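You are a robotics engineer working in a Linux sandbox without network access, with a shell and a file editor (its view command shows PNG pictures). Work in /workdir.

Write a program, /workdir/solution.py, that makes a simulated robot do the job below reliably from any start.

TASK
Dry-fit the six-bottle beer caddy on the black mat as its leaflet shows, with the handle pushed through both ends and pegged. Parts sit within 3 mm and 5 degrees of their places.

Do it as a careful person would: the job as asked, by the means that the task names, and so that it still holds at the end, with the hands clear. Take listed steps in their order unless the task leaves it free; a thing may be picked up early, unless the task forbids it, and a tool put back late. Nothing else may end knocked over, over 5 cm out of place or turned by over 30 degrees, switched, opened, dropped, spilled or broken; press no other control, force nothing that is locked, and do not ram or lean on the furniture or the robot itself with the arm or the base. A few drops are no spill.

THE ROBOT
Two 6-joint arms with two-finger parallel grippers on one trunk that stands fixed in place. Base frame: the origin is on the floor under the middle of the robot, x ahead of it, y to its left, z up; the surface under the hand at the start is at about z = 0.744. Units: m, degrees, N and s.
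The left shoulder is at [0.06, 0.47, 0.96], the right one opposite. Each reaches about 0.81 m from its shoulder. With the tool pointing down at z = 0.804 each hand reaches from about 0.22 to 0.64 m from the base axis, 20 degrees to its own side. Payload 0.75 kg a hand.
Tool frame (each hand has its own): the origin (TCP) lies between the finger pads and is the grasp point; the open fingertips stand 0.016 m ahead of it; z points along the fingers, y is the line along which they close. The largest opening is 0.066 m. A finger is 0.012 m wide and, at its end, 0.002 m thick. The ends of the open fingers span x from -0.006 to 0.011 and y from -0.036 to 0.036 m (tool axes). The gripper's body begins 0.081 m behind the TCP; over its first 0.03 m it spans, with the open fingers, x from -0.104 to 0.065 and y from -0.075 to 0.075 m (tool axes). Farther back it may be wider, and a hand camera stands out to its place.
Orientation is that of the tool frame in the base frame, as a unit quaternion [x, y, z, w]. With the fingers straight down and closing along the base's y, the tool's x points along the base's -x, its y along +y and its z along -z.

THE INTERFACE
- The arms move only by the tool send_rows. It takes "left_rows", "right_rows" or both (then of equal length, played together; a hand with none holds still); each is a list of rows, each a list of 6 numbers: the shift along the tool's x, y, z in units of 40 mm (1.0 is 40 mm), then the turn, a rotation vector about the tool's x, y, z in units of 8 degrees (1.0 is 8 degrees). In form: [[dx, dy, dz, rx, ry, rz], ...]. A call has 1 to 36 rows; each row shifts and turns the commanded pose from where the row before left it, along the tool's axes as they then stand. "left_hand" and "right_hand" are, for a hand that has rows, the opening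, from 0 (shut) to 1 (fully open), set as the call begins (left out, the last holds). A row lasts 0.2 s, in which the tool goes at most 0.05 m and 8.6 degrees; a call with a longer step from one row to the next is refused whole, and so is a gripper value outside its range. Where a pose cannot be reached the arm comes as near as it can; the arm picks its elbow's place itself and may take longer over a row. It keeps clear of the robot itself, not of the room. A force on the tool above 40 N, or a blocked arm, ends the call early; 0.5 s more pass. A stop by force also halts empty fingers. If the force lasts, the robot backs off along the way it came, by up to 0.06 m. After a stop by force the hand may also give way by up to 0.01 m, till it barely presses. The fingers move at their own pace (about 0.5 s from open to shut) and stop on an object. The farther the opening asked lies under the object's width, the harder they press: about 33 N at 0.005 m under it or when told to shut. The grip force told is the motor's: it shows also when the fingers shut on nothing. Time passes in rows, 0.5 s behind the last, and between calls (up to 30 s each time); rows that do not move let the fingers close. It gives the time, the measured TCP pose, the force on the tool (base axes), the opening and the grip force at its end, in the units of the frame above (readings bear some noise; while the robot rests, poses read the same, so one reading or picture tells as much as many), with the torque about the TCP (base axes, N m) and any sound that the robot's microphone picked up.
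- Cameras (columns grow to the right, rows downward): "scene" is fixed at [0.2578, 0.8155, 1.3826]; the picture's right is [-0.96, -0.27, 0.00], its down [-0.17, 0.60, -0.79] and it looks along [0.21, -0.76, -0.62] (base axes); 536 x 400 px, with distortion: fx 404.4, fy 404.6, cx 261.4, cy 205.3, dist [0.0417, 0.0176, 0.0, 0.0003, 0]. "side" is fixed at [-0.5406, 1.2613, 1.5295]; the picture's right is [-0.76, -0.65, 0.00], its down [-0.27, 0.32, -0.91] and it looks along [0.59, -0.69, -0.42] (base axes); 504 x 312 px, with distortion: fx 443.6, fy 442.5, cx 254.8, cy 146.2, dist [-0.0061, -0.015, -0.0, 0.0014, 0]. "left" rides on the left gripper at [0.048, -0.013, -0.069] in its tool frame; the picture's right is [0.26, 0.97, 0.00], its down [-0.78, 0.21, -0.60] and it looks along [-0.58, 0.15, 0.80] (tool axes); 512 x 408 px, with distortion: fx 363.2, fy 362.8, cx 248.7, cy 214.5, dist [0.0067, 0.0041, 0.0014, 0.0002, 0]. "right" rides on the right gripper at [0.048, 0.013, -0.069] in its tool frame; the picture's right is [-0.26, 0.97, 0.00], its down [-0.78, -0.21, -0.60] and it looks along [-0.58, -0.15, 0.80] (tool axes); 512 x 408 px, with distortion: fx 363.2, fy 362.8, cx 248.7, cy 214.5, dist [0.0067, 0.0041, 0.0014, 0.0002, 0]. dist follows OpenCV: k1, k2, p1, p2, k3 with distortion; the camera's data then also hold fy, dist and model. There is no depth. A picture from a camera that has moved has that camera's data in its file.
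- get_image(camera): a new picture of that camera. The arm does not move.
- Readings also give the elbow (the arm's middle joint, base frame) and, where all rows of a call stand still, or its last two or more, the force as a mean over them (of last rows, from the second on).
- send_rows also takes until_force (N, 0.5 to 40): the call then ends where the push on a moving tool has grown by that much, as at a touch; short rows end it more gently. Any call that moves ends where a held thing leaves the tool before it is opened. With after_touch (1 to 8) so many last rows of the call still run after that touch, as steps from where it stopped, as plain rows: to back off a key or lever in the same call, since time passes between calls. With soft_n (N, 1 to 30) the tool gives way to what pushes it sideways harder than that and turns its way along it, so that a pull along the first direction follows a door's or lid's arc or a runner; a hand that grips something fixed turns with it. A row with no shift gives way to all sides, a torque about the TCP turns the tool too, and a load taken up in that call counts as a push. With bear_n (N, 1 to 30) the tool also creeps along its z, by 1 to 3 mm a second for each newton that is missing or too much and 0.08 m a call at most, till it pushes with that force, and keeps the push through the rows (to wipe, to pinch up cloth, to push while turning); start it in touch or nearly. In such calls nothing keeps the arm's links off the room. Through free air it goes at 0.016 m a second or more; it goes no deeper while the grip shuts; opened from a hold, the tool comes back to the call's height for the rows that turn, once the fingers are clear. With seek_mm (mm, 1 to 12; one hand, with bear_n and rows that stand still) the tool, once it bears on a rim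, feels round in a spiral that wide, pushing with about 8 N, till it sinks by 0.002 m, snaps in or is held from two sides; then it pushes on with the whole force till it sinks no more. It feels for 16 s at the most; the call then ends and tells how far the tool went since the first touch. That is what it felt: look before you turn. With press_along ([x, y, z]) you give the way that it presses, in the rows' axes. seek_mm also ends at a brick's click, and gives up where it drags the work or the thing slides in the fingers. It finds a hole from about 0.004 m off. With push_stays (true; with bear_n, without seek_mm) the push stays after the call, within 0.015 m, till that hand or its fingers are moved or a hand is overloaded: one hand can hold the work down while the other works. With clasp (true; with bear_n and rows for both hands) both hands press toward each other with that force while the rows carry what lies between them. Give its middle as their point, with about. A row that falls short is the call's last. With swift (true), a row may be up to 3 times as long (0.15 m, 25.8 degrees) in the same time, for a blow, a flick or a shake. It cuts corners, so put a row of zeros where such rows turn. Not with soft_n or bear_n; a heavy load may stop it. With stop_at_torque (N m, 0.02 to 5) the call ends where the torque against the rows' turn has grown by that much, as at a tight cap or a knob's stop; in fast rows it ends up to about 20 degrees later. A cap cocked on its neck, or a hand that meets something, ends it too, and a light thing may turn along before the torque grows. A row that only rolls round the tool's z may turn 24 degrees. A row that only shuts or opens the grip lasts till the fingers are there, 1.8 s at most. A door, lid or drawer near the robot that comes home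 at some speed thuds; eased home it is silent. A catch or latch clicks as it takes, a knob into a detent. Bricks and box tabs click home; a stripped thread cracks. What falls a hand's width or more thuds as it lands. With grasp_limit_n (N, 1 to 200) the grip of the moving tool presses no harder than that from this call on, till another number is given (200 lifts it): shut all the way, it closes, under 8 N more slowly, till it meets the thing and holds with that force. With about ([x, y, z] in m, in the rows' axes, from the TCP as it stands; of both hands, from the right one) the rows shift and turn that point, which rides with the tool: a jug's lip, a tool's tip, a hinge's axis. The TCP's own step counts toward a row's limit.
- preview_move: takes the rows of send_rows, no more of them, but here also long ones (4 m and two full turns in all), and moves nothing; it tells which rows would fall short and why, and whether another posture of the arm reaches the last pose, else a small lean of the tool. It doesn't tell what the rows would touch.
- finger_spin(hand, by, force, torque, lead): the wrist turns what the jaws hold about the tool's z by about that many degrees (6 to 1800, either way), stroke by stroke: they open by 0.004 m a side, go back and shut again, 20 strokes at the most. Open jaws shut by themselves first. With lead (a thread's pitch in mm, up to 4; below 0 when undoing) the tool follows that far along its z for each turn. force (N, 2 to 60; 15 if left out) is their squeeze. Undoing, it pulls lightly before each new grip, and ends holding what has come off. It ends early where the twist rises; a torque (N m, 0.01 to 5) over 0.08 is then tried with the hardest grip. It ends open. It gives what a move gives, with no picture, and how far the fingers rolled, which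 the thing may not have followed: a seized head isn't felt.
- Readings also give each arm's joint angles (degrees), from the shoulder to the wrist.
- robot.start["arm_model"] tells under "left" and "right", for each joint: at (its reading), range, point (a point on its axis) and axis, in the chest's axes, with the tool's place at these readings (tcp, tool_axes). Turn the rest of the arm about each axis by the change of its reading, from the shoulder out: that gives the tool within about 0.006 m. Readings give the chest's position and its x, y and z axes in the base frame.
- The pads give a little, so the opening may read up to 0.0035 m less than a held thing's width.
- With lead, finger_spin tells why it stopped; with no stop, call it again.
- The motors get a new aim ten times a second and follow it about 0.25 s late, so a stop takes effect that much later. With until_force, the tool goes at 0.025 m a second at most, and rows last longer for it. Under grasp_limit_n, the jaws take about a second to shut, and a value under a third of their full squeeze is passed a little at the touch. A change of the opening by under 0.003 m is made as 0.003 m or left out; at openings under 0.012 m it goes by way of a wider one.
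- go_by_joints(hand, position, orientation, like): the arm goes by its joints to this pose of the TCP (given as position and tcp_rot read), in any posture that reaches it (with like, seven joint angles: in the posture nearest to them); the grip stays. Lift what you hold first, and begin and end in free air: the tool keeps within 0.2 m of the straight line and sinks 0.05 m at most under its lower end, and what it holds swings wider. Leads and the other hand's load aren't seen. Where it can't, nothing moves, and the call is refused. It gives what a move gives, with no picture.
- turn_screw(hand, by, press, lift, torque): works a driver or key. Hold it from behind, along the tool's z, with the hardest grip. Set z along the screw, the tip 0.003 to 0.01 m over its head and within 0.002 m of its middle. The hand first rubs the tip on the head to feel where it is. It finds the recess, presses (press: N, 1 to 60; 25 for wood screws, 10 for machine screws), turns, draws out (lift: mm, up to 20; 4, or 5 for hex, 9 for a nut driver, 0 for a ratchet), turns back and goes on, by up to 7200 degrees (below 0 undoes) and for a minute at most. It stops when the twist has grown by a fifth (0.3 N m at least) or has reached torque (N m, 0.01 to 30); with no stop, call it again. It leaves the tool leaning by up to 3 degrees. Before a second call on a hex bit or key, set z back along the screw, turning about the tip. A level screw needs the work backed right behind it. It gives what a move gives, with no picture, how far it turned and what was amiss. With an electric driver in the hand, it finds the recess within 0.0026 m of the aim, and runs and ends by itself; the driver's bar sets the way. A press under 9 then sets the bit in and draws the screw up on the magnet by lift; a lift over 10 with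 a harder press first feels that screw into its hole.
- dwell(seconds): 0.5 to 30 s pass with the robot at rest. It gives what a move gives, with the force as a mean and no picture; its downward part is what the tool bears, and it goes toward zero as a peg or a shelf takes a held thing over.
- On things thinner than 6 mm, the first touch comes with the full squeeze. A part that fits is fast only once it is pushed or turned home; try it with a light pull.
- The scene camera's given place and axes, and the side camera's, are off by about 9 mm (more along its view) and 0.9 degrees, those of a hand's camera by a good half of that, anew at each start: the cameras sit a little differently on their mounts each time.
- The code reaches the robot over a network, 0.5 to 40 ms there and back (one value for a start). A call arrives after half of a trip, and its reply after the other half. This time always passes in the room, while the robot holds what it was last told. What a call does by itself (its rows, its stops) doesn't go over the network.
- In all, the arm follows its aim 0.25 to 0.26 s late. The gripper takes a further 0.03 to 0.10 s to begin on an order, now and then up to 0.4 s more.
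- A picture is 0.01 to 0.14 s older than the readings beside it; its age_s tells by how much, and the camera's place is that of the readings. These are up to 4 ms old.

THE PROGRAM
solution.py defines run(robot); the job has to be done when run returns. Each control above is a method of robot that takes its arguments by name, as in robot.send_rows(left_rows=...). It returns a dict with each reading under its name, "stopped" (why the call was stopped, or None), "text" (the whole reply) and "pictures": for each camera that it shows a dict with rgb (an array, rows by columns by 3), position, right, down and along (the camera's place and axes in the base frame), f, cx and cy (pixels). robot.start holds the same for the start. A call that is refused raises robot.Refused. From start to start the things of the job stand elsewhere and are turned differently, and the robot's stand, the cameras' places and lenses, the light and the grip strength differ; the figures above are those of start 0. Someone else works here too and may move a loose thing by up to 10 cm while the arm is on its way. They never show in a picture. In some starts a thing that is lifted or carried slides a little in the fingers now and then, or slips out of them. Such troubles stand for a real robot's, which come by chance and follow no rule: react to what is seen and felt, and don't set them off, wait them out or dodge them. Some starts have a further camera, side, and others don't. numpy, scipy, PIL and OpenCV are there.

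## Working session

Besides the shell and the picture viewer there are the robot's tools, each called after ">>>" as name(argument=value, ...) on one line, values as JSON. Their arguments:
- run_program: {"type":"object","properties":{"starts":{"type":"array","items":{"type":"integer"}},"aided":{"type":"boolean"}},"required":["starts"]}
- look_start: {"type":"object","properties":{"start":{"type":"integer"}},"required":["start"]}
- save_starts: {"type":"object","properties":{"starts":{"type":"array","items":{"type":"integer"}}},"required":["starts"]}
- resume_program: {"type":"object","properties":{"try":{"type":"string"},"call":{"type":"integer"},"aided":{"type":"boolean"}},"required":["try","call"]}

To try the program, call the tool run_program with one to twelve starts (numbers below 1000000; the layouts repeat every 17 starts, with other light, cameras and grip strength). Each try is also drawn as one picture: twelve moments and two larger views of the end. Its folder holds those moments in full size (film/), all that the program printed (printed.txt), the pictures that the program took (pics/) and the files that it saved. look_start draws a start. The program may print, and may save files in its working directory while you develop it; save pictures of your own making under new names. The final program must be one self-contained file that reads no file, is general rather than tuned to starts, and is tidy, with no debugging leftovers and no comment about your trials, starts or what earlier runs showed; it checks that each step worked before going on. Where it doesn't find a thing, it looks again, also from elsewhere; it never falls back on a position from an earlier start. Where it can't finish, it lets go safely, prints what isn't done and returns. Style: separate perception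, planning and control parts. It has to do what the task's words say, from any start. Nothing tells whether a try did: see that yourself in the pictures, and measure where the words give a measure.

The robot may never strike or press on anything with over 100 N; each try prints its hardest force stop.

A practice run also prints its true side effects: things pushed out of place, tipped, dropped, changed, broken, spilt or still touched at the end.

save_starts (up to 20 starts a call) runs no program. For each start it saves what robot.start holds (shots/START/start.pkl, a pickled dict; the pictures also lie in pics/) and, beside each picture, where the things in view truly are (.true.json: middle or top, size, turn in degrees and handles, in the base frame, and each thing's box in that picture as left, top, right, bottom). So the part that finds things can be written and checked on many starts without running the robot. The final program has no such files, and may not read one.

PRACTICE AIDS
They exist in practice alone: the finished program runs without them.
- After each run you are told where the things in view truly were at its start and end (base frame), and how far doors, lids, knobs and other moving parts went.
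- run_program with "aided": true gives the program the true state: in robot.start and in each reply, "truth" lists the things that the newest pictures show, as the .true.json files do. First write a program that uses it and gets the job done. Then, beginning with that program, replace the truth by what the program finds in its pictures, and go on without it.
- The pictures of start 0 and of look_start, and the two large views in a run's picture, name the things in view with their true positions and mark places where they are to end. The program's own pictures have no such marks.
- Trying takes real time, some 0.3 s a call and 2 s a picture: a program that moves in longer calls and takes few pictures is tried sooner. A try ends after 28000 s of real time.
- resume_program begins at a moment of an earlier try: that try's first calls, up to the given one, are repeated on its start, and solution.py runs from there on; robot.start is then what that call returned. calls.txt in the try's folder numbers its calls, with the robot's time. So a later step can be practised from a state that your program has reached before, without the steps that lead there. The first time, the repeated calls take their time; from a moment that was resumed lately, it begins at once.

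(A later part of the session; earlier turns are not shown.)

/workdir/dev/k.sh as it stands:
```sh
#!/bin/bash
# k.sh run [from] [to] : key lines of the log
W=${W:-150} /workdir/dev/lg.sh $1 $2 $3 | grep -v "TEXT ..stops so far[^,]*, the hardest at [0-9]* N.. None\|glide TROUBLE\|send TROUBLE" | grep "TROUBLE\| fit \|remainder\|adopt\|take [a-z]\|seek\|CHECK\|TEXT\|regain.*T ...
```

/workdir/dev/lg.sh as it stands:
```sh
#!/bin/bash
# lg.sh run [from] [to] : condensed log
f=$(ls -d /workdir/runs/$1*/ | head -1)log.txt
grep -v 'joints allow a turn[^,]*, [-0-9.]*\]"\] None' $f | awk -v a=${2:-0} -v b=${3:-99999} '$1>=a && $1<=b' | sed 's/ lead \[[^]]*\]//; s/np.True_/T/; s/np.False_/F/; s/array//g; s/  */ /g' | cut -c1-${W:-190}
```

```bash
cd /workdir && W=150 dev/k.sh 052_start179 | sed -n '/CHECKPOINT 3/,/CHECKPOINT 4/p'; W=150 dev/k.sh 052_start183 | sed -n '/CHECKPOINT 3/,/CHECKPOINT 4/p';  W=150 dev/k.sh 047_start175 | sed -n '/CHECKPOINT 3/,/CHECKPOINT 4/p'; W=150 dev/k.sh 047_start159 | sed -n '/CHECKPOINT 3/,/CHECKPOINT 4/p'
```

```text
153 CHECKPOINT 3 end panel 153
153 take end_panel1 right c[ 0. 0. 190.] tilt 37 head -1 q[ 12. -0. 118. -17. 26. 26.] cost 0.2
162 take end_panel1 left c[ 0. 0. 130.] tilt 68 head -124 q[46. 36. 76. 73. 72. 71.] cost 1.0
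170 fit end_panel1 f0.0 left c[ 0. -0. 131.] tilt 68 head -5 q[ 50. 40. 89. -100. 42. -56.] cost 1.0
186 rem 5.8 a 3.3 off [ 1.4 -2.6 5.9 -0.4 -0.4 -0.2]
197 rem 5.7 a 3.6 off [ 3.3 -1.2 5.8 -0. -0. 0.1]
210 rem 5.8 a 3.0 off [ 1.1 -2.5 5.9 -0.3 -0. -0.1]
218 rem 4.0 a 2.2 off [ 1.4 1.6 3.9 0.9 -0. 0. ]
221 fit TROUBLE the end panel does not go in
222 fit end_panel1 f0.0 left c[ 0. -0. 129.] tilt 70 head -4 q[ 50. 41. 90. -104. 44. -52.] cost 1.0
232 rem 6.0 a 2.4 off [ 1.4 -1.6 6. -0.4 -0.1 0. ]
238 rem 6.0 a 2.8 off [ 1.1 -2.1 6.2 -0.4 -0.2 0.1]
247 rem 5.7 a 2.5 off [ 2.1 -1.1 5.8 -0.2 -0.1 0. ]
260 rem 5.7 a 2.4 off [ 1.5 -1.7 5.8 0.2 0. -0. ]
263 fit TROUBLE the end panel does not go in
264 fit end_panel1 f0.0 left c[ 1. 0. 131.] tilt 72 head -5 q[ 50. 41. 90. -107. 45. -49.] cost 1.0
273 rem 5.8 a 1.4 off [ 0.9 -0.9 5.8 0.2 -0.2 0.2]
282 rem -0.1 a 2.4 off [ 1.5 1.7 -0.2 0.4 -0.3 -0.3]
285 rem 0.9 a 0.7 off [ 0.1 0.7 0.9 -0.1 0.1 -0. ]
288 fit -> (([ 0. , 0.6, -1.1, -0.2, -0. , 0.1]), 'floor', ([ 1.6, -2.9, 1.4, 0.3, 0.1, -3.8]))
288 adopt -> ('end_panel1', T, ([ 0. , 0.6, -1.1, -0.2, -0. , 0.1]))
288 CHECKPOINT 4 long divider 288
115 CHECKPOINT 3 end panel 115
115 take end_panel1 right c[ 0. 0. 190.] tilt 15 head -1 q[11. 10. 97. -4. 58. 13.] cost 0.2
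126 take end_panel1 left c[ 16. -0. 130.] tilt 68 head -106 q[47. 27. 96. 86. 52. 65.] cost 1.1
134 fit end_panel1 f0.0 left c[ 16. -0. 129.] tilt 68 head -4 q[ 50. 37. 95. -102. 43. -52.] cost 1.1
154 rem 6.8 a 2.2 off [ 1.1 -1.7 6.9 0.2 0.1 -0.6]
163 rem 6.9 a 3.0 off [ 1.2 -2.3 7. -0.3 -0.2 -0.2]
179 rem 4.3 a 0.7 off [ 0.4 0.6 4.3 0.3 -0.4 0.2]
194 rem 5.7 a 1.0 off [ 0.9 0.5 5.7 0.6 -0. 0.3]
197 fit TROUBLE the end panel does not go in
198 fit end_panel1 f0.0 left c[-16. 0. 128.] tilt 69 head -4 q[ 50. 37. 95. -105. 44. -50.] cost 1.1
206 rem 1.5 a 0.5 off [ 0.3 0.4 1.5 0. -0.1 0.2]
209 rem 2.2 a 0.3 off [ 0.3 -0.1 2.2 0.3 0. 0. ]
212 fit -> (([0.2, 0. , 0. , 0. , 0. , 0.1]), 'floor', ([-0.6, -0.3, 0.2, 0.1, -0. , -3.5]))
212 adopt -> ('end_panel1', T, ([0.2, 0. , 0. , 0. , 0. , 0.1]))
212 CHECKPOINT 4 long divider 212
73 CHECKPOINT 3 end panel 73
73 take end_panel1 right c[ 0. 0. 160.] tilt 67 head -0 q[ 16. 7. 139. -154. 36. -15.] cost 0.0
84 take end_panel1 left c[ 16. -0. 100.] tilt 75 head -93 q[48. 22. 80. 81. 44. 87.] cost 1.2
92 fit end_panel1 f0.0 left c[16. -0. 99.] tilt 76 head -4 q[ 51. 44. 95. -116. 51. -38.] cost 1.2
104 rem 6.9 a 2.0 off [ 1.4 -1.3 6.9 0.4 -0.2 -0.6]
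113 rem 5.4 a 1.2 off [ 0.9 0.6 5.4 1.6 -0.2 -0.1]
127 rem 6.7 a 3.8 off [ 1.8 -2.9 6.9 -0.1 -0.4 -0.7]
134 rem 5.4 a 1.3 off [ 1. 0.7 5.4 1.3 0. -0.1]
137 fit TROUBLE the end panel does not go in
138 fit end_panel1 f0.0 left c[-16. 0. 99.] tilt 79 head -3 q[ 51. 46. 94. -118. 55. -35.] cost 2.7
145 rem 7.6 a 2.9 off [ 1.4 -2.1 7.7 0.2 -0.9 -0.4]
153 rem -0.4 a 1.2 off [ 0.2 1. -0.4 0.7 0.2 0.2]
156 rem 1.3 a 1.0 off [0.2 0.9 1.3 0.4 0.1 0. ]
159 fit -> (([ 0.2, 0.9, -0.6, 0. , -0.1, 0. ]), 'floor', ([-0.1, -0.3, 1.4, 0.3, 0.2, -3.9]))
159 adopt -> ('end_panel1', T, ([ 0.2, 0.9, -0.6, 0. , -0.1, 0. ]))
159 CHECKPOINT 4 long divider 159
91 CHECKPOINT 3 end panel 91
91 take end_panel1 right c[ 0. 0. 190.] tilt 23 head 0 q[ 11. 7. 103. -5. 48. 14.] cost 0.2
96 regain -> ('end_panel1', True)
102 take end_panel1 left c[ 0. 0. 130.] tilt 75 head -118 q[43. 42. 75. 83. 70. 67.] cost 0.9
110 fit end_panel1 f0.0 left c[ -0. -0. 131.] tilt 75 head -3 q[ 50. 41. 93. -112. 49. -44.] cost 0.9
122 rem 6.4 a 2.0 off [ 1.4 -1.2 6.4 0. -0.1 -0.2]
129 rem 7.1 a 1.1 off [ 0.7 -0.7 7.1 0.5 0. -0.5]
144 rem 6.3 a 2.4 off [ 1.3 -1.7 6.4 0.2 -0.1 -0.4]
154 rem 6.5 a 3.1 off [ 1.6 -2.5 6.6 0.3 0.1 -0.3]
157 fit TROUBLE the end panel does not go in
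158 fit end_panel1 f0.0 left c[ 1. 0. 130.] tilt 78 head -4 q[ 50. 42. 93. -116. 51. -40.] cost 0.9
172 rem 2.3 a 1.8 off [ 0.9 1.5 2.2 0.4 -0.3 -0. ]
175 rem 2.7 a 2.3 off [ 1.4 1.6 2.7 0.3 -0.8 -0.2]
178 fit -> (([ 0.1, 0.4, -0.2, -0.1, 0.1, 0.1]), 'floor', ([ 0.8, -0.3, 0.7, 0.1, 0. , -3.3]))
178 adopt -> ('end_panel1', T, ([ 0.1, 0.4, -0.2, -0.1, 0.1, 0.1]))
178 CHECKPOINT 4 long divider 178
```

```bash
cd /workdir && sed -n 1,110p src/bc_kit.py; W=190 dev/lg.sh 052_start179 170 240 | grep -v "promise" | cut -c1-200
```

```text
# ---------------------------------------------------------------- the kit and its bench

QUARTER = rz(90 * DEG)
TURNS_Z = [np.eye(4), frame(rz(np.pi))]
TURNS_XZ = TURNS_Z + [frame(rx(np.pi)), frame(ry(np.pi))]
ROLL = frame(rx(90 * DEG))  # leaves the handle unchanged but for its bores
MORTISE, CROSSING, SLOT, POST, BORE = 112, 35.85, 76.1, 84.5, 127.2  # mm from the floor's middle


class Kind:
    """One sort of part: its solid, the turns that leave it unchanged, and its places in the floor's axes."""

    def __init__(self, name, shape, twins, places, red=False):
        self.name, self.shape, self.twins, self.places, self.red = name, shape, np.array(twins), places, red
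        volumes = np.prod(2 * shape.boxes.halves, 1)
        self.weight, self.centre = 9.81 * 560 * volumes.sum(), volumes @ shape.boxes.poses[:, :3, 3] / volumes.sum()


def placed(turn, x, y, z):
    return frame(turn, np.array([x, y, z]) * MM)


def floor_kind():
    inner, outer = MORTISE - 6.4, MORTISE + 6.4
    mortises = [oblong(s * inner, s * outer, -40.5, 40.5) for s in (1, -1)]
    with_groove = mirrored([(inner, -3.4), (inner, -40.5), (outer, -40.5), (outer, 40.5), (inner, 40.5), (inner, 3.4)])
    outline = oblong(-132, 132, -95, 95)
    shape = Shape([Prism("xyz", outline, -18, -6, mortises), Prism("xyz", outline, -6, 0, [with_groove])],
                  boxes=Boxes.spanning((-inner, inner, -40.5, 40.5, -18, 0), (-132, 132, 40.5, 95, -18, 0), (-132, 132, -95, -40.5, -18, 0),
                                       (outer, 132, -40.5, 40.5, -18, 0), (-132, -outer, -40.5, 40.5, -18, 0)))
    return Kind("floor", shape, TURNS_Z, [])


def panel_kind():
    half = [(38, -16), (40, -14), (40, 0), (95, 0), (95, 90), (89.4, 90), (89.4, 103), (87.4, 105), (81.6, 105),
            (79.6, 103), (79.6, 12), (72.6, 12), (72.6, 88.5), (71.1, 90), (63.7, 90), (63.7, 106), (27.8, 206.8),
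            (27.3, 222.5), (21.2, 235), (8, 240)]
    side = Boxes.join([Boxes.spanning((79.6, 89.4, -6, 6, 90, 105)),
                       Boxes.spanning((-30, 0, -6, 6, 0, 107)).at(placed(ry(-np.arctan2(35.9, 100.8)), 63.7, 0, 106))])
    boxes = Boxes.join([Boxes.spanning((-40, 40, -6, 6, -16, 0), (-95, 95, -6, 6, 0, 90), (-63.7, 63.7, -6, 6, 90, 106),
                                       (-27.8, 27.8, -6, 6, 106, 240)), *[side.at(turn) for turn in TURNS_Z]])
    shape = Shape([Prism("xzy", mirrored(half), -6, 6, [oblong(-9.7, 9.7, 207.1, 226.6)])], boxes=boxes)
    return Kind("end panel", shape, TURNS_Z, [placed(QUARTER, s * MORTISE, 0, 0) for s in (1, -1)])


def long_divider_kind():
    outer, inner = CROSSING + 3.45, CROSSING - 3.45
    half = [(102, 0), (105, 3), (105, 76), (outer + 2, 76), (outer, 74), (outer, 41), (inner, 41), (inner, 74),
            (inner - 2, 76)]
    return Kind("long divider", Shape([Prism("xzy", mirrored(half), -3, 3)]), TURNS_Z, [placed(np.eye(3), 0, 0, -6)])


def short_divider_kind():
    half = [(3.5, 35.5), (3.5, 2), (5.5, 0), (67.5, 0), (67.5, 70)]
    return Kind("short divider", Shape([Prism("xzy", mirrored(half), -3, 3)]), TURNS_Z,
                [placed(QUARTER, s * CROSSING, 0, 0) for s in (1, -1)])


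def slat_kind(name, heights, red):
    shape = Shape([Prism("xyz", mirrored([(105.2, -6), (105.2, -2.9), (124, -2.9), (124, 2.9), (105.2, 2.9), (105.2, 6)]), -13, 13)],
                  boxes=Boxes.spanning((-105.2, 105.2, -6, 6, -13, 13), (-124, 124, -2.9, 2.9, -13, 13)))
    return Kind(name, shape, TURNS_XZ, [placed(np.eye(3), 0, s * SLOT, z) for z in heights for s in (1, -1)], red)


def rail_kind():
    holes = [oblong(s * MORTISE - 6.7, s * MORTISE + 6.7, -5.6, 5.6) for s in (1, -1)]
    return Kind("top rail", Shape([Prism("xyz", oblong(-130, 130, -16, 16), -5.5, 5.5, holes)]), TURNS_XZ,
                [placed(np.eye(3), 0, s * POST, 95.5) for s in (1, -1)])


def handle_kind():
    section = mirrored([(8.3, -9), (9, -8.3), (9, 8.3), (8.3, 9)])
    rims = [ring_mark(s * BORE, 0, z, 4.5) for s in (1, -1) for z in (9, -9)]
    return Kind("handle", Shape([Prism("yzx", section, -147.3, 147.3)], rims, rounded=True), TURNS_XZ,
                [placed(np.eye(3), 0, 0, 216.1)])


def peg_kind():
    shape = Shape([Prism("xyz", circle(0, 0, 7.5), 0, 25), Prism("xyz", circle(0, 0, 4), -26, 0)])
    return Kind("peg", shape, [frame(rz(k * 15 * DEG)) for k in range(24)],
                [placed(np.eye(3), s * BORE, 0, 225.1) for s in (1, -1)], red=True)


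FLOOR, PANEL, LONG, SHORT = floor_kind(), panel_kind(), long_divider_kind(), short_divider_kind()
PALE, RED = slat_kind("pale slat", (25, 77), False), slat_kind("red slat", (51,), True)
RAIL, HANDLE, PEG = rail_kind(), handle_kind(), peg_kind()
BOARDS = (PANEL, LONG, SHORT)  # the parts that stand on edge in their racks, and can lean there
SLIDING = (HANDLE, PEG)  # the parts that can still shift lengthwise when they are fitted
PEEPHOLE = Boxes.spanning((-10, 10, -0.1, 0.1, 207, 227))  # what shows through a panel's hole is too dark to be told
CADDY = Boxes.spanning((-135, 135, -100, 100, 0, 250))  # the room that it takes above its floor

# The bench's axes: the origin on the table under the mat's middle, x away from the robot, y to the left.
TABLE_HEIGHT = 0.74
MAT = Shape([block(-108.5, 108.5, -154.5, 154.5, 0, 2)])
ON_MAT = placed(QUARTER.T, 0, 0, 20)
NOTCHES = 187.2 + 42.1 * np.arange(6)


def racks():
    """The plates and racks that are screwed to the bench."""
    walls = np.r_[171, np.c_[NOTCHES - 6.6, NOTCHES + 6.6].ravel(), 413]
    comb = [(171, 4), *[(y, z) for a, b in walls.reshape(-1, 2) for y, z in ((a, 10), (a, 19.5), (b, 19.5), (b, 10))][1:-1],
            (413, 4)]
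    spans = [(-223.5, -203.4), (-63.2, -43.2)]
    teeth = Boxes.spanning(*[(*span, a, b, 4, 19.5) for span in spans for a, b in walls.reshape(-1, 2)])
    slats = [block(-266.5, 68, 165, 416, 0, 4), block(20.3, 56.3, 190.1, 295.3, 4, 32.2)]
    rails = [block(-273, -119, -140, 140, 0, 4), *[block(-271, -122, s * 75, s * 85, 4, 12) for s in (1, -1)]]
    boards = [block(-266.5, 68, -416, -165, 0, 4),
 170 212 glide -> right err [1.4 0.6 1. ] 0.4 F [ 1. 1. -5.] w 40.6
 170 212 plan -> [('left', 1.0)]
 170 212 fit end_panel1 fitting 0.0 left c[ 0. -0. 131.] tilt 68 head -5 q[ 50. 40. 89. -100. 42. -56.] cost 1.0
 171 214 travel -> 3 corners q[ 20. -22. 108. 0. 80. 20.] right err [-0.7 -1.7 1.9] 0.7 F [8. 3. 4.] w 40.6
 173 218 travel -> 3 corners q[ 50. 35. 88. -93. 41. -66.] left err [0.3 0.4 9. ] 1.0 F [ 6. -8. -2.] w 11.6
 173 218 line_up 
 175 220 travel -> 2 corners q[50. 29. 82. 10. 49. 28.] right err [-0.5 -1.5 0. ] 0.1 F [ -9. -11. 1.] w 66.0
 176 221 regain -> ('red_slat0', False)
 176 221 regain -> ('end_panel0', False)
 176 222 look -> right floor0 1893/0.64 end_panel0 342/0.38! end_panel1 575/0.63 red_slat0 451/0.32! red_slat1 142/0.59 top_rail0 1336/0.62 | inhand [ 0.1 0. -0.1 0.6 -0.3 -0.6]
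 177 223 glide -> left err [ 1.2 1.2 -3.9] 0.5 F [-7. 9. 3.] w 11.6
 178 224 regain -> ('red_slat0', False)
 178 224 look -> right floor0 1642/0.65 end_panel0 283/0.35 end_panel1 887/0.53 red_slat0 340/0.24! red_slat1 71/0.62 top_rail0 1327/0.63 | inhand [ 0.1 0. -0.4 0.6 -0.1 -0.4]
 178 224 settle [-0.4 -1.1 4.2 0.3 -0.5 -0.4]
 182 226 settle -> [ 0.4 -1. 1.9 -0.6 -0.6 -0.1]
 183 227 regain -> ('red_slat0', False)
 183 227 look -> right floor0 1643/0.62 end_panel0 260/0.43 end_panel1 886/0.51 red_slat0 350/0.24! red_slat1 83/0.50 top_rail0 1319/0.60 | inhand [ 0.1 0. -0.3 0.6 0. -0.4]
 183 227 settle [ 1. -0.7 1.7 -0.5 -0.7 -0.2]
 184 227 settle -> [ 1.2 -0.4 1.3 -0.6 -0.6 -0.1]
 184 227 line_up -> doubt 0.85
 184 227 stroke 
 185 229 glide -> left err [-0.5 -1.9 6. ] 0.8 F [-0. 1. 6.] w 11.6
 186 229 regain -> ('red_slat0', False)
 186 230 look -> right floor0 1536/0.64 end_panel0 274/0.37 end_panel1 863/0.52 red_slat0 392/0.18! top_rail0 1325/0.55 | inhand [ 0.1 0. -0.5 0.6 0.4 -0.1]
 186 230 remainder -> 5.8 of 4.0 astray 3.3 off [ 1.4 -2.6 5.9 -0.4 -0.4 -0.2]
 186 230 stroke -> False
 187 230 glide -> left err [ 0.5 -1.8 2.1] 0.3 F [ 1. 1. -10.] w 11.6
 187 230 line_up 
 188 232 travel -> 3 corners q[52. 24. 78. -9. 54. 37.] right err [ 0.6 -1.2 -0.5] 0.1 F [ 1. 0. -7.] w 66.0
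 189 233 look -> right floor0 1222/0.53 end_panel0 765/0.50 end_panel1 1253/0.51 | inhand [ 0.1 0. -0.3 0.6 0.4 -0.2]
 190 233 glide -> left err [-1.7 -1.1 1.8] 0.3 F [-1. -0. 3.] w 11.6
 191 234 look -> right floor0 1191/0.57 end_panel0 775/0.51 end_panel1 1229/0.54 | inhand [ 0.1 0. -0.2 0.5 0.4 -0.2]
 191 234 settle [ 1.6 1.6 -1.9 0.1 0.1 0.2]
 194 236 settle -> [ 0.5 0.4 -0.6 0.3 -0. 0.1]
 195 236 look -> right floor0 1203/0.54 end_panel0 747/0.53 end_panel1 1229/0.54 | inhand [ 0.1 0.1 -0.2 0.5 0.4 -0.2]
 195 236 settle [ 0.7 0.1 -0.2 0.2 -0. 0. ]
 195 236 settle -> [ 0.7 0.1 -0.2 0.2 -0. 0. ]
 195 236 line_up -> doubt 0.51
 195 236 stroke 
 196 238 glide -> left err [ 3.2 -0.9 5.4] 0.8 F [ 1. -2. 5.] w 11.6
 197 239 look -> right floor0 1059/0.55 end_panel0 751/0.52 end_panel1 1134/0.52 | inhand [ 0.1 -0. -0.2 0.4 1.2 -0.2]
 197 239 remainder -> 5.7 of 4.0 astray 3.6 off [ 3.3 -1.2 5.8 -0. -0. 0.1]
 197 239 stroke -> False
 198 239 glide -> left err [ 1.7 -0.8 -1. ] 0.2 F [ 11. -13. -10.] w 11.6
 198 239 line_up 
 199 241 look -> right floor0 1223/0.55 end_panel0 740/0.49 end_panel1 1223/0.55 | inhand [ 0. 0. -0.2 0.4 1.1 -0.3]
 200 242 glide -> left err [ 1.4 0.2 -1.8] 0.3 F [-0. 2. 3.] w 11.6
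 201 243 look -> right floor0 1203/0.53 end_panel0 753/0.52 end_panel1 1185/0.55 | inhand [ 0.1 0. -0.2 0.4 1.2 -0.2]
 201 243 settle [-0.8 -0.9 2. -0.2 -0.2 -0.1]
 205 245 settle -> [ 0.7 -1. 0.5 -0.3 0.2 0.1]
 206 245 look -> right floor0 1202/0.54 end_panel0 729/0.52 end_panel1 1165/0.52 | inhand [ 0.1 0. -0.2 0.4 1.2 -0.2]
 206 245 settle [ 0.9 -1. 0.5 -0.3 0.2 0.1]
 207 246 settle -> [ 0.7 0.3 -0.8 -0.2 0.2 0.3]
 208 247 look -> right floor0 1202/0.54 end_panel0 729/0.50 end_panel1 1180/0.52 | inhand [ 0.1 0. -0.1 0.4 1.1 -0.2]
 208 247 settle [ 0.6 0.1 -1. -0.1 0.2 0.3]
 208 247 settle -> [ 0.6 0.1 -1. -0.1 0.2 0.3]
 208 247 line_up -> doubt 0.47
 208 247 stroke 
 209 248 glide -> left err [ 1. -1.9 5.4] 0.8 F [ 4. -4. 4.] w 11.6
 210 249 look -> right floor0 1046/0.58 end_panel0 738/0.56 end_panel1 1077/0.51 | inhand [-0. 0. -0. 0.3 1.8 -0.1]
 210 249 remainder -> 5.8 of 4.0 astray 3.0 off [ 1.1 -2.5 5.9 -0.3 -0. -0.1]
 210 249 stroke -> False
 211 250 glide -> left err [-0.9 -0.2 -0.7] 0.3 F [ 10. -13. -10.] w 11.6
 211 250 line_up 
 212 252 look -> right floor0 1212/0.57 end_panel0 726/0.53 end_panel1 1197/0.52 | inhand [-0.1 0. -0.1 0.4 1.8 -0.1]
 213 252 glide -> left err [-0.1 -0.5 2.1] 0.4 F [-8. 10. 2.] w 11.6
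 214 253 look -> right floor0 1212/0.55 end_panel0 715/0.53 end_panel1 1186/0.52 | inhand [ 0. 0. -0. 0.3 1.8 -0.2]
 214 253 settle [-0.3 1.1 -1.7 0.2 0.2 0.1]
 216 254 settle -> [-0.8 0.2 -0.9 0.3 0.2 -0.4]
 216 254 line_up -> doubt 1.09
 216 254 stroke 
 217 256 glide -> left err [ 1.1 -0.2 3.5] 0.7 F [-0. -1. 5.] w 11.6
 218 257 look -> right floor0 1124/0.54 end_panel0 726/0.52 end_panel1 1014/0.50 | inhand [-0.2 -0. -0.2 0.1 2.4 -0.6]
 218 257 remainder -> 4.0 of 4.0 astray 2.2 off [ 1.4 1.6 3.9 0.9 -0. 0. ]
 218 257 stroke -> False
 219 258 glide -> left err [-0. 1.1 -1.2] 0.1 F [ 9. -11. -10.] w 11.6
 219 258 back_out 
 220 258 glide -> left err [-0.9 -0.5 -1.8] 0.7 F [ 9. -13. -9.] w 11.6
 221 259 glide -> left err [-1.3 -0.3 -0.7] 0.1 F [ 10. -12. -9.] w 11.6
 221 259 fit TROUBLE the end panel does not go in
 221 259 recover 
 222 260 look -> left end_panel1 991/0.60 | inhand [-0.9 0.1 0.9 0.1 2.4 -0.6]
 222 260 plan -> [('left', 1.0)]
 222 260 fit end_panel1 fitting 0.0 left c[ 0. -0. 129.] tilt 70 head -4 q[ 50. 41. 90. -104. 44. -52.] cost 1.0
 224 260 travel -> 2 corners q[ 50. 35. 89. -98. 43. -60.] left err [-0.6 -0.5 -0.4] 0.2 F [-9. 9. 2.] w 11.6
 224 260 line_up 
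 225 262 look -> right floor0 1385/0.56 end_panel0 725/0.50 end_panel1 1186/0.55 | inhand [ 0. 0.1 0.6 0.1 1.9 -0.5]
 226 262 glide -> left err [ 0.4 -0. 0.6] 0.2 F [-8. 12. 2.] w 11.6
 227 263 look -> right floor0 1210/0.53 end_panel0 736/0.50 end_panel1 1161/0.53 | inhand [-0. 0.1 0.7 0.1 1.9 -0.5]
 227 263 settle [-0.4 0.6 -1. 0.2 0.1 -0.2]
 229 264 settle -> [-0.8 -0.3 0.2 -0.3 -0. -0.2]
 230 265 look -> right floor0 1210/0.55 end_panel0 721/0.51 end_panel1 1182/0.54 | inhand [-0. 0.1 0.7 0.1 1.9 -0.5]
 230 265 settle [-0.8 -0.3 0.2 -0.3 -0.1 -0.2]
 230 265 settle -> [-0.8 -0.3 0.2 -0.3 -0.1 -0.2]
 230 265 line_up -> doubt 0.54
 230 265 stroke 
 231 267 glide -> left err [ 1.1 -0.8 5.7] 0.8 F [ 2. -2. 5.] w 11.6
 232 267 look -> right floor0 1044/0.56 end_panel0 714/0.51 end_panel1 1074/0.49 | inhand [-0.1 0.1 0.8 0.1 2.6 -0.4]
 232 267 remainder -> 6.0 of 4.0 astray 2.4 off [ 1.4 -1.6 6. -0.4 -0.1 0. ]
 232 267 stroke -> False
 233 268 glide -> left err [ 0.2 0.8 -0.9] 0.2 F [ 10. -13. -10.] w 11.6
 233 268 line_up 
 234 270 look -> right floor0 1229/0.55 end_panel0 713/0.51 end_panel1 1136/0.52 | inhand [-0.1 0.1 0.8 0.1 2.6 -0.4]
 235 270 glide -> left err [-0.5 0.5 -1.9] 0.3 F [-8. 11. 2.] w 11.6
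 236 271 look -> right floor0 1198/0.57 end_panel0 713/0.51 end_panel1 1101/0.51 | inhand [-0. 0.1 0.8 0.1 2.5 -0.5]
 236 271 settle [ 0.7 0.2 1.7 0.1 -0. -0. ]
 236 271 settle -> [ 0.7 0.2 1.7 0.1 -0. -0. ]
 236 271 line_up -> doubt 0.55
 236 271 stroke 
 237 272 glide -> left err [ 0.5 -1.6 6.1] 1.0 F [ 3. -4. 5.] w 11.6
 238 273 look -> right floor0 1044/0.56 end_panel0 691/0.52 end_panel1 1081/0.47 | inhand [ 0. 0.1 0.8 0.1 3.3 -0.2]
 238 273 remainder -> 6.0 of 4.0 astray 2.8 off [ 1.1 -2.1 6.2 -0.4 -0.2 0.1]
 238 273 stroke -> False
 239 274 glide -> left err [ 0.2 0.7 -0.9] 0.3 F [ 10. -12. -10.] w 11.6
 239 274 line_up 
 240 276 look -> right floor0 1229/0.53 end_panel0 690/0.51 end_panel1 1131/0.53 | inhand [ 0. 0.1 0.8 0.2 3.3 -0.2]
```

```bash
cd /workdir && ls && wc -l src/* && cat dev/cfg && ls runs | tail -20
```

```text
build.py
dev
grid.py
mont.py
pics
runs
shots
sol_dev_028.py
sol_dev_033.py
sol_dev_035.py
sol_dev_037.py
sol_dev_040.py
solution.py
src
src_bak_ctx10
src_bak_ctx11
src_bak_ctx12
src_bak_ctx13
src_bak_ctx14
src_bak_ctx15
src_bak_ctx16
src_bak_ctx6
src_bak_ctx7
src_bak_ctx8
src_bak_ctx9
start0
up.py
v
   124 src/a_math.py
   236 src/b_shape.py
   118 src/bb_robot.py
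   133 src/bc_kit.py
   194 src/c_view.py
   356 src/d_belief.py
   306 src/e_track.py
   204 src/f_find.py
   150 src/g_space.py
   277 src/h_fit.py
   314 src/i_grip.py
   133 src/j_look.py
   178 src/k_drive.py
   169 src/l_crew.py
   396 src/m_work.py
   184 src/n_job.py
  3472 total
dict()
043_start136
044_start136
045_start136
046_start136
047_start159
047_start171
047_start172
047_start174
047_start175
047_start178
048_start171
049_start171
050_start171
051_start171
052_start179
052_start181
052_start182
052_start183
052_start184
052_start185
```

```bash
cd /workdir && cat src/h_fit.py
```

```text
# ---------------------------------------------------------------- planning: how each part goes in

def offset(point, place, turn=(0, 0, 0)):
    """A turn (degrees) about a point of a part, and then a shift (both mm)."""
    return moved(about(np.array(point) * MM, rot(np.array(turn) * DEG)), np.array(place) * MM)


class Stage:
    """One stroke of a fitting: the part's poses, as offsets from its seat, on the way into one support."""

    def __init__(self, mate, tolerance, path, slack, way=-EZ, play=4):
        """tolerance: of the first pose, or None where the joint guides; slack, play: how far (mm) the stroke may end short, aside."""
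        self.mate, self.tolerance, self.path, self.way = mate, tolerance, path, way
        self.slack, self.play = slack * MM, play * MM


class Fitting:
    """One manner of putting a part into its place."""

    begun = False  # it begins with the part in a joint
    halfway = False  # it ends before the part is in its place
    leeway = np.inf  # how far the first support may stand from its own place
    care = 0.6  # how much a steady arm matters
    ahead = 20 * MM  # how far the hand may aim ahead of the part
    squeeze = FULL_SQUEEZE

    def __init__(self, world, place, mates, entry, stages, cost=0.0, shun=np.zeros_like):
        """mates: (support, point of the joint in the seated part's axes); stages: a function of the wiggle (mm);
        shun: the cost of holding the part, as a function of where (mm) along it."""
        self.world, self.place, self.entry, self.stages, self.cost, self.shun = world, place, entry, stages, cost, shun
        self.mates = [(support, np.array(point) * MM) for support, point in mates]

    def sockets(self):
        """Where the joints are as the supports stand, in the axes of the place."""
        return np.array([local(self.world.floor.pose @ self.place, apply(support.pose @ inv(support.place) @ self.place, point))
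                         for support, point in self.mates])

    def charge(self, grips):
        return self.cost + self.shun(grips[..., 0, 3] / MM)

    def span(self):
        return norm(np.diff(self.sockets(), axis=0)[0])

    def seat(self, mate=0):
        """The part's pose when it sits in its supports as these stand."""
        points, sockets = np.array([point for _, point in self.mates]), self.sockets()
        turn = rot(np.cross(unit(points[-1] - points[0]), unit(sockets[-1] - sockets[0])))
        return self.world.floor.pose @ self.place @ frame(turn, sockets[mate] - turn @ points[mate])

    def outline(self):
        """The part's poses from the entry on, without the wiggles."""
        poses = [self.entry]
        for pose in (pose for stage in self.stages(0) for pose in (stage.path[0], stage.path[-1])):
            count = int(norm(gap(poses[-1], pose) / spread(35, 15)) + 0.9)
            poses += [blend(poses[-1], pose, (k + 1) / count) for k in range(count)]
        return self.seat() @ np.array([*poses[:-1], pose])

    def way_to(self, pose):
        """The outline from the entry to a pose that lies about on it, and how far off that is (1 is just tolerable)."""
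        outline = self.outline()
        distances = [norm(gap(each, pose) / spread(30, 25)) for each in outline]
        return np.array([*outline[:max(np.argmin(distances), 1)], pose]), min(distances)


def panel_fittings(world, place):
    tip = (0, 0, -16)

    def stages(wiggle):
        lean = (2.5, 0, 0)
        strokes = [(0, 0, 21), (0, 0, 14.5), (0, wiggle, 13.5), (0, -wiggle, 12.5), (0, 0, 9)]
        path = [offset(tip, stroke, lean) for stroke in strokes]
        return [Stage(0, spread((1, 0.35, 2), (1, 1, 0.3)), path, 4),
                Stage(0, None, [path[-1], offset(tip, (0, 0, 6)), offset(tip, (0, 0, -2))], 4)]

    return [Fitting(world, place, [(world.floor, tip)], offset(tip, (0, 0, 45)), stages)]


def long_divider_fittings(world, place):
    """It passes between the end panels askew, and may lean toward the robot until it stands in the groove."""
    foot = (0, 0, 0)

    def fitting(lean, skew_):
        def pose(across, up, turn=0):
            dip = 105 * abs(np.sin(turn * DEG)) * np.sin(lean * DEG)
            return offset(foot, (0, across, up + dip), (lean, 0, 0)) @ frame(rz(turn * DEG))

        def stages(wiggle):
            path = [pose(0, 12, skew_ / 5), pose(0, 11), pose(0, 4.5), pose(wiggle, 3.5), pose(-wiggle, 2.5), pose(0, 0)]
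            return [Stage(0, spread((0.6, 0.5, 2), (2, 0.4, 0.4)), path, 5)]

        return Fitting(world, place, [(world.floor, foot)], pose(0, 25, skew_), stages, lean / 10)

    return [fitting(lean, skew_) for lean in (0, 8, 14, 19, 24) for skew_ in (42, -42)]


def rosette(radius, count):
    """Points (mm) whose joining lines criss-cross a disc near its middle, each with the share of the way."""
    angles = np.arange(count + 1) * 157 * DEG
    return np.c_[radius * np.cos(angles), radius * np.sin(angles), np.linspace(0, 1, count + 1)]


def short_divider_fittings(world, place):
    """The notches pass each other until both bottoms meet. There it takes hold of the long divider and sets it upright.
    A push would only wedge it, so it is lowered gently; if it binds, it slides home as the fingers open."""
    crossing = (0, 0, 35)

    def stages(wiggle):
        first = [(0, 0, 75), (0, 0, 69), (wiggle / 2, 0, 68), (-wiggle / 2, 0, 67), (0, 0, 66), (0, 0, 62)]
        second = [(0, 0, 39), *[(x, y, 35 - 5 * share) for x, y, share in rosette(0.9 * wiggle, 15)], (0, 0, 29), (0, 0, 25)]
        first, second = ([offset(crossing, stroke) for stroke in strokes] for strokes in (first, second))
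        return [Stage(0, spread((0.8, 0.8, 2), 0.7), first, 4), Stage(0, spread((0.7, 0.7, 2), 0.8), second, 5),
                Stage(1, None, [second[-1], second[-1], offset(crossing, (0, 0, -1))], 30)]

    mates = [(world.fitted(LONG)[0], crossing), (world.floor, crossing)]
    made = Fitting(world, place, mates, offset(crossing, (0, 0, 100)), stages)
    made.ahead = 10 * MM
    return [made]


def panel_mates(world, place, end, height):
    """The joints with both end panels, the one at the given end first."""
    panels = sorted(world.fitted(PANEL), key=lambda panel: -end * panel.place[0, 3])
    return [(panel, (side * MORTISE, 0, height - place[2, 3] / MM)) for panel, side in zip(panels, (end, -end))]


def away_from(end):
    return lambda x: 0.5 * (end * x > 10)


def spanning(end, height, along, first, second):
    """The offset of a part between the panels whose two ends are each so much (mm) aside and above the height."""
    (aside, above), (yaw, pitch) = np.add(first, second) / 2, end * np.subtract(first, second) / (2 * MORTISE) / DEG
    return offset((0, 0, 0), (end * along, aside, height + above), (0, -pitch, yaw))


def slat_fittings(world, place):
    """One tenon is lowered beside its post and laid against it, and the shoulder leans that panel outward as far as the other
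    end needs room to do the same. The posts lead the tenons into the slots. Where the hand cannot follow, the slat slides down;
    where it is held by a tenon, that end stays so high that the fingers remain above the post."""
    lift, outward = 118 - place[2, 3] / MM, np.array([np.sign(place[1, 3]), 1])

    def fitting(end, drop, last=-23):
        def stages(wiggle):
            spare = made.span() / MM - 2 * MORTISE
            ahead, back, beside, against = 0.5 + wiggle - spare, -1 - spare, -2.5, 1 + wiggle
            clear = min(-5, ahead)
            strokes = [(clear, (beside, 5), (beside, 14)), (clear, (beside, -8), (beside, 7)), (clear, (against, -9), (beside, 7)),
                       (ahead, (against, -9), (beside, 6)), (ahead, (against, -9), (beside, -7)),
                       (ahead, (against, -9), (against, -8)), (back - 2.5, (against, -11), (against, -10)),
                       (back - 2.5, (against, -22), (against, last + 3)), (back, (wiggle / 2, -27), (wiggle / 2, last - wiggle))]
            path = [spanning(end, lift, along, outward * first, outward * second) for along, first, second in strokes]
            seated = shift(x=-end * spare / 2 * MM, z=(drop - 1) * MM)
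            lowering = [Stage(0, None, [path[-1], seated], 4)] if drop < lift - 26 else []
            return [Stage(0, spread((0.8, 1, 2), (1, 0.5, 0.35)), path, 7.5), *lowering]

        entry = spanning(end, lift, 0, (0, 25), (0, 30))
        made = Fitting(world, place, panel_mates(world, place, end, 100), entry, stages, drop / 15 + 0.6 * (last + 23), away_from(end))
        return made

    ways = [(drop,) for drop in range(0, int(lift) - 30, 22)] + [(lift - 26, last) for last in (-23, -19, -17, -15)]
    return [fitting(end, *way) for end in (1, -1) for way in ways]


def rail_fittings(world, place):
    def fitting(end):
        def stages(wiggle):
            first = [(0, 4, 17), (0, -1.5, 12), (wiggle, -2.5, 11), (-wiggle, -3.5, 10), (0, -5, 8), (0, -8, 5)]
            second = [(0, -8, 5), (0, -9, -1.5), (wiggle, -9, -2.5), (-wiggle, -9, -3.5), (0, -9, -5), (0, -9, -9)]
            first, second = ([spanning(end, 15, along, (0, a), (0, b)) for along, a, b in strokes] for strokes in (first, second))
            tolerance = spread((0.35, 0.8, 2), (1, 0.5, 0.25))
            return [Stage(0, tolerance, first, 5), Stage(1, tolerance, second, 5.5), Stage(1, None, [second[-1], shift(z=-MM)], 3.5)]

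        entry = spanning(end, 15, 0, (0, 25), (0, 35))
        return Fitting(world, place, panel_mates(world, place, end, 105), entry, stages, shun=away_from(end))

    return [fitting(end) for end in (1, -1)]


class Threading(Fitting):
    """The handle on its way through both panels, with one end ahead. Its poses are told by where (mm) that tip has reached."""

    SEATED, BALANCED = 147.3, 147.3 - MORTISE
    care = 1.2

    def __init__(self, world, place, end, reached, stages, shun):
        first, second = panel_mates(world, place, -end, 216.1)
        self.end, self.reached = end, reached
        super().__init__(world, place, [first, (world.floor, (0, 0, 0)), second], self.pose(reached), stages, shun=shun)

    def pose(self, reached, across=0, up=0):
        """Once it is well through the first hole, the tip moves aside by a swing about that."""
        end, along = self.end, self.end * (reached - self.SEATED)
        if reached < 0:
            return offset((0, 0, 0), (along, across, up + 0.75))
        return offset((-end * MORTISE - along, 0, 0), (along, 0, 0.75), end * np.array([0, -up, across]) / (reached + MORTISE) / DEG)

    def through(self, mate, face, wiggle):
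        """The tip feels for the hole in a panel's face, which leans away from it as far as it can, and goes through."""
        depth = np.clip(11 - self.end * (self.sockets()[mate] - self.mates[mate][1])[0] / MM, 6, 13)
        feeling = [self.pose(face + depth * share, across, up) for across, up, share in rosette(wiggle, 22)]
        path = [self.pose(face - 6), *feeling, self.pose(face + depth)]
        return [Stage(mate, spread((2.5, 0.35, 0.35), 0.6), path, depth - 3, self.end * EX), *self.onward(mate, (face + 6, face + 17), 6)]

    def onward(self, mate, stops, slack):
        return [Stage(mate, None, [self.pose(a), self.pose(b)], slack, self.end * EX, 9) for a, b in zip(stops, stops[1:])]


class FirstHole(Threading):
    """The handle is pushed through one panel until it balances there."""

    halfway = True

    def __init__(self, world, place, end):
        def stages(wiggle):
            return [*self.through(0, -118, wiggle), *self.onward(0, (-99, -70, -20), 9), *self.onward(0, (-20, self.BALANCED), 5)]

        super().__init__(world, place, end, -150, stages, lambda x: np.abs(x) / 100)


class SecondHole(Threading):
    """Held lightly near its tip, so that it does not bind, the handle is led through the other panel and set in the middle."""

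    begun, squeeze = True, 3

    def __init__(self, world, place, along):
        def stages(wiggle):
            centring = Stage(1, spread((0.8, 3, 3), 3), [self.pose(self.SEATED)] * 2, 2.5, end * EX, 6)
            return [*self.through(2, 106, wiggle), *self.onward(2, (125, 142), 6), centring] if self.reached < 122 else [centring]

        end = -1 if along > 0 else 1
        super().__init__(world, place, end, self.SEATED - abs(along), stages, lambda x: np.abs(end * x - 78) / 12)

    def charge(self, grips):
        """The hand's own camera should face the tip."""
        return super().charge(grips) + 0.5 * (1 + self.end * grips[..., 0, 0])


def threaded(world):
    """Whether the handle is well on its way through the panels."""
    return np.all(np.abs(world.misfit(*world.parts(HANDLE), *HANDLE.places)[0]) < spread((160, 25, 25), 15))


def handle_fittings(world, place):
    if threaded(world):
        return [SecondHole(world, place, world.misfit(*world.parts(HANDLE), place)[0][0] / MM)]
    return [FirstHole(world, place, end) for end in (1, -1)]


def peg_fittings(world, place):
    """The peg is tilted, so that the rim of its pin dips into the bore as it is drawn across the handle. Set upright, it
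    draws the handle to where its head clears the panel."""
    tip, panel = (0, 0, -26), min(world.fitted(PANEL), key=lambda each: norm(each.place[:3, 3] - place[:3, 3]))
    outward = np.sign(place[0, 3])

    def fitting(side, drop):
        def stages(wiggle):
            strokes = [(0, wiggle, 30, 15), (0, wiggle, 24.5, 15), (0, -1, 23.5, 15), (wiggle - 1, -1.5, 23, 15),
                       (1 - wiggle, -1.5, 22.5, 15), (0, -1, 22, 12), (0, 0, 21, 5), (0, 0, 18, 0)]
            path = [offset(tip, (along, side * across, up), (side * tilt, 0, 0)) for along, across, up, tilt in strokes]
            beside = [offset(tip, (outward, 0, up)) for up in (17, 10)]
            return [Stage(0, spread((0.3, 0.5, 1), (2, 1.5, 30)), path, 5), Stage(1, None, [path[-1], *beside], 3),
                    Stage(2, None, [beside[-1], shift(z=drop * MM)], 4)]

        mates = [(support, tip) for support in (world.fitted(HANDLE)[0], panel, world.floor)]
        made = Fitting(world, place, mates, offset(tip, (0, 0, 55), (side * 15, 0, 0)), stages, drop / 10)
        made.leeway, made.care = 4.5 * MM, 1.5
        return made

    return [fitting(side, drop) for side in (1, -1) for drop in (1, 6, 10)]


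# The leaflet's steps after the floor: a kind, its fittings, and which of its places are filled, the far ones first.
STEPS = [(PANEL, panel_fittings, (0, 1)), (LONG, long_divider_fittings, (0,)), (SHORT, short_divider_fittings, (0, 1)),
         (PALE, slat_fittings, (0, 1)), (RED, slat_fittings, (0, 1)), (PALE, slat_fittings, (2, 3)),
         (RAIL, rail_fittings, (0, 1)), (HANDLE, handle_fittings, (0,)), (PEG, peg_fittings, (0, 1))]
```

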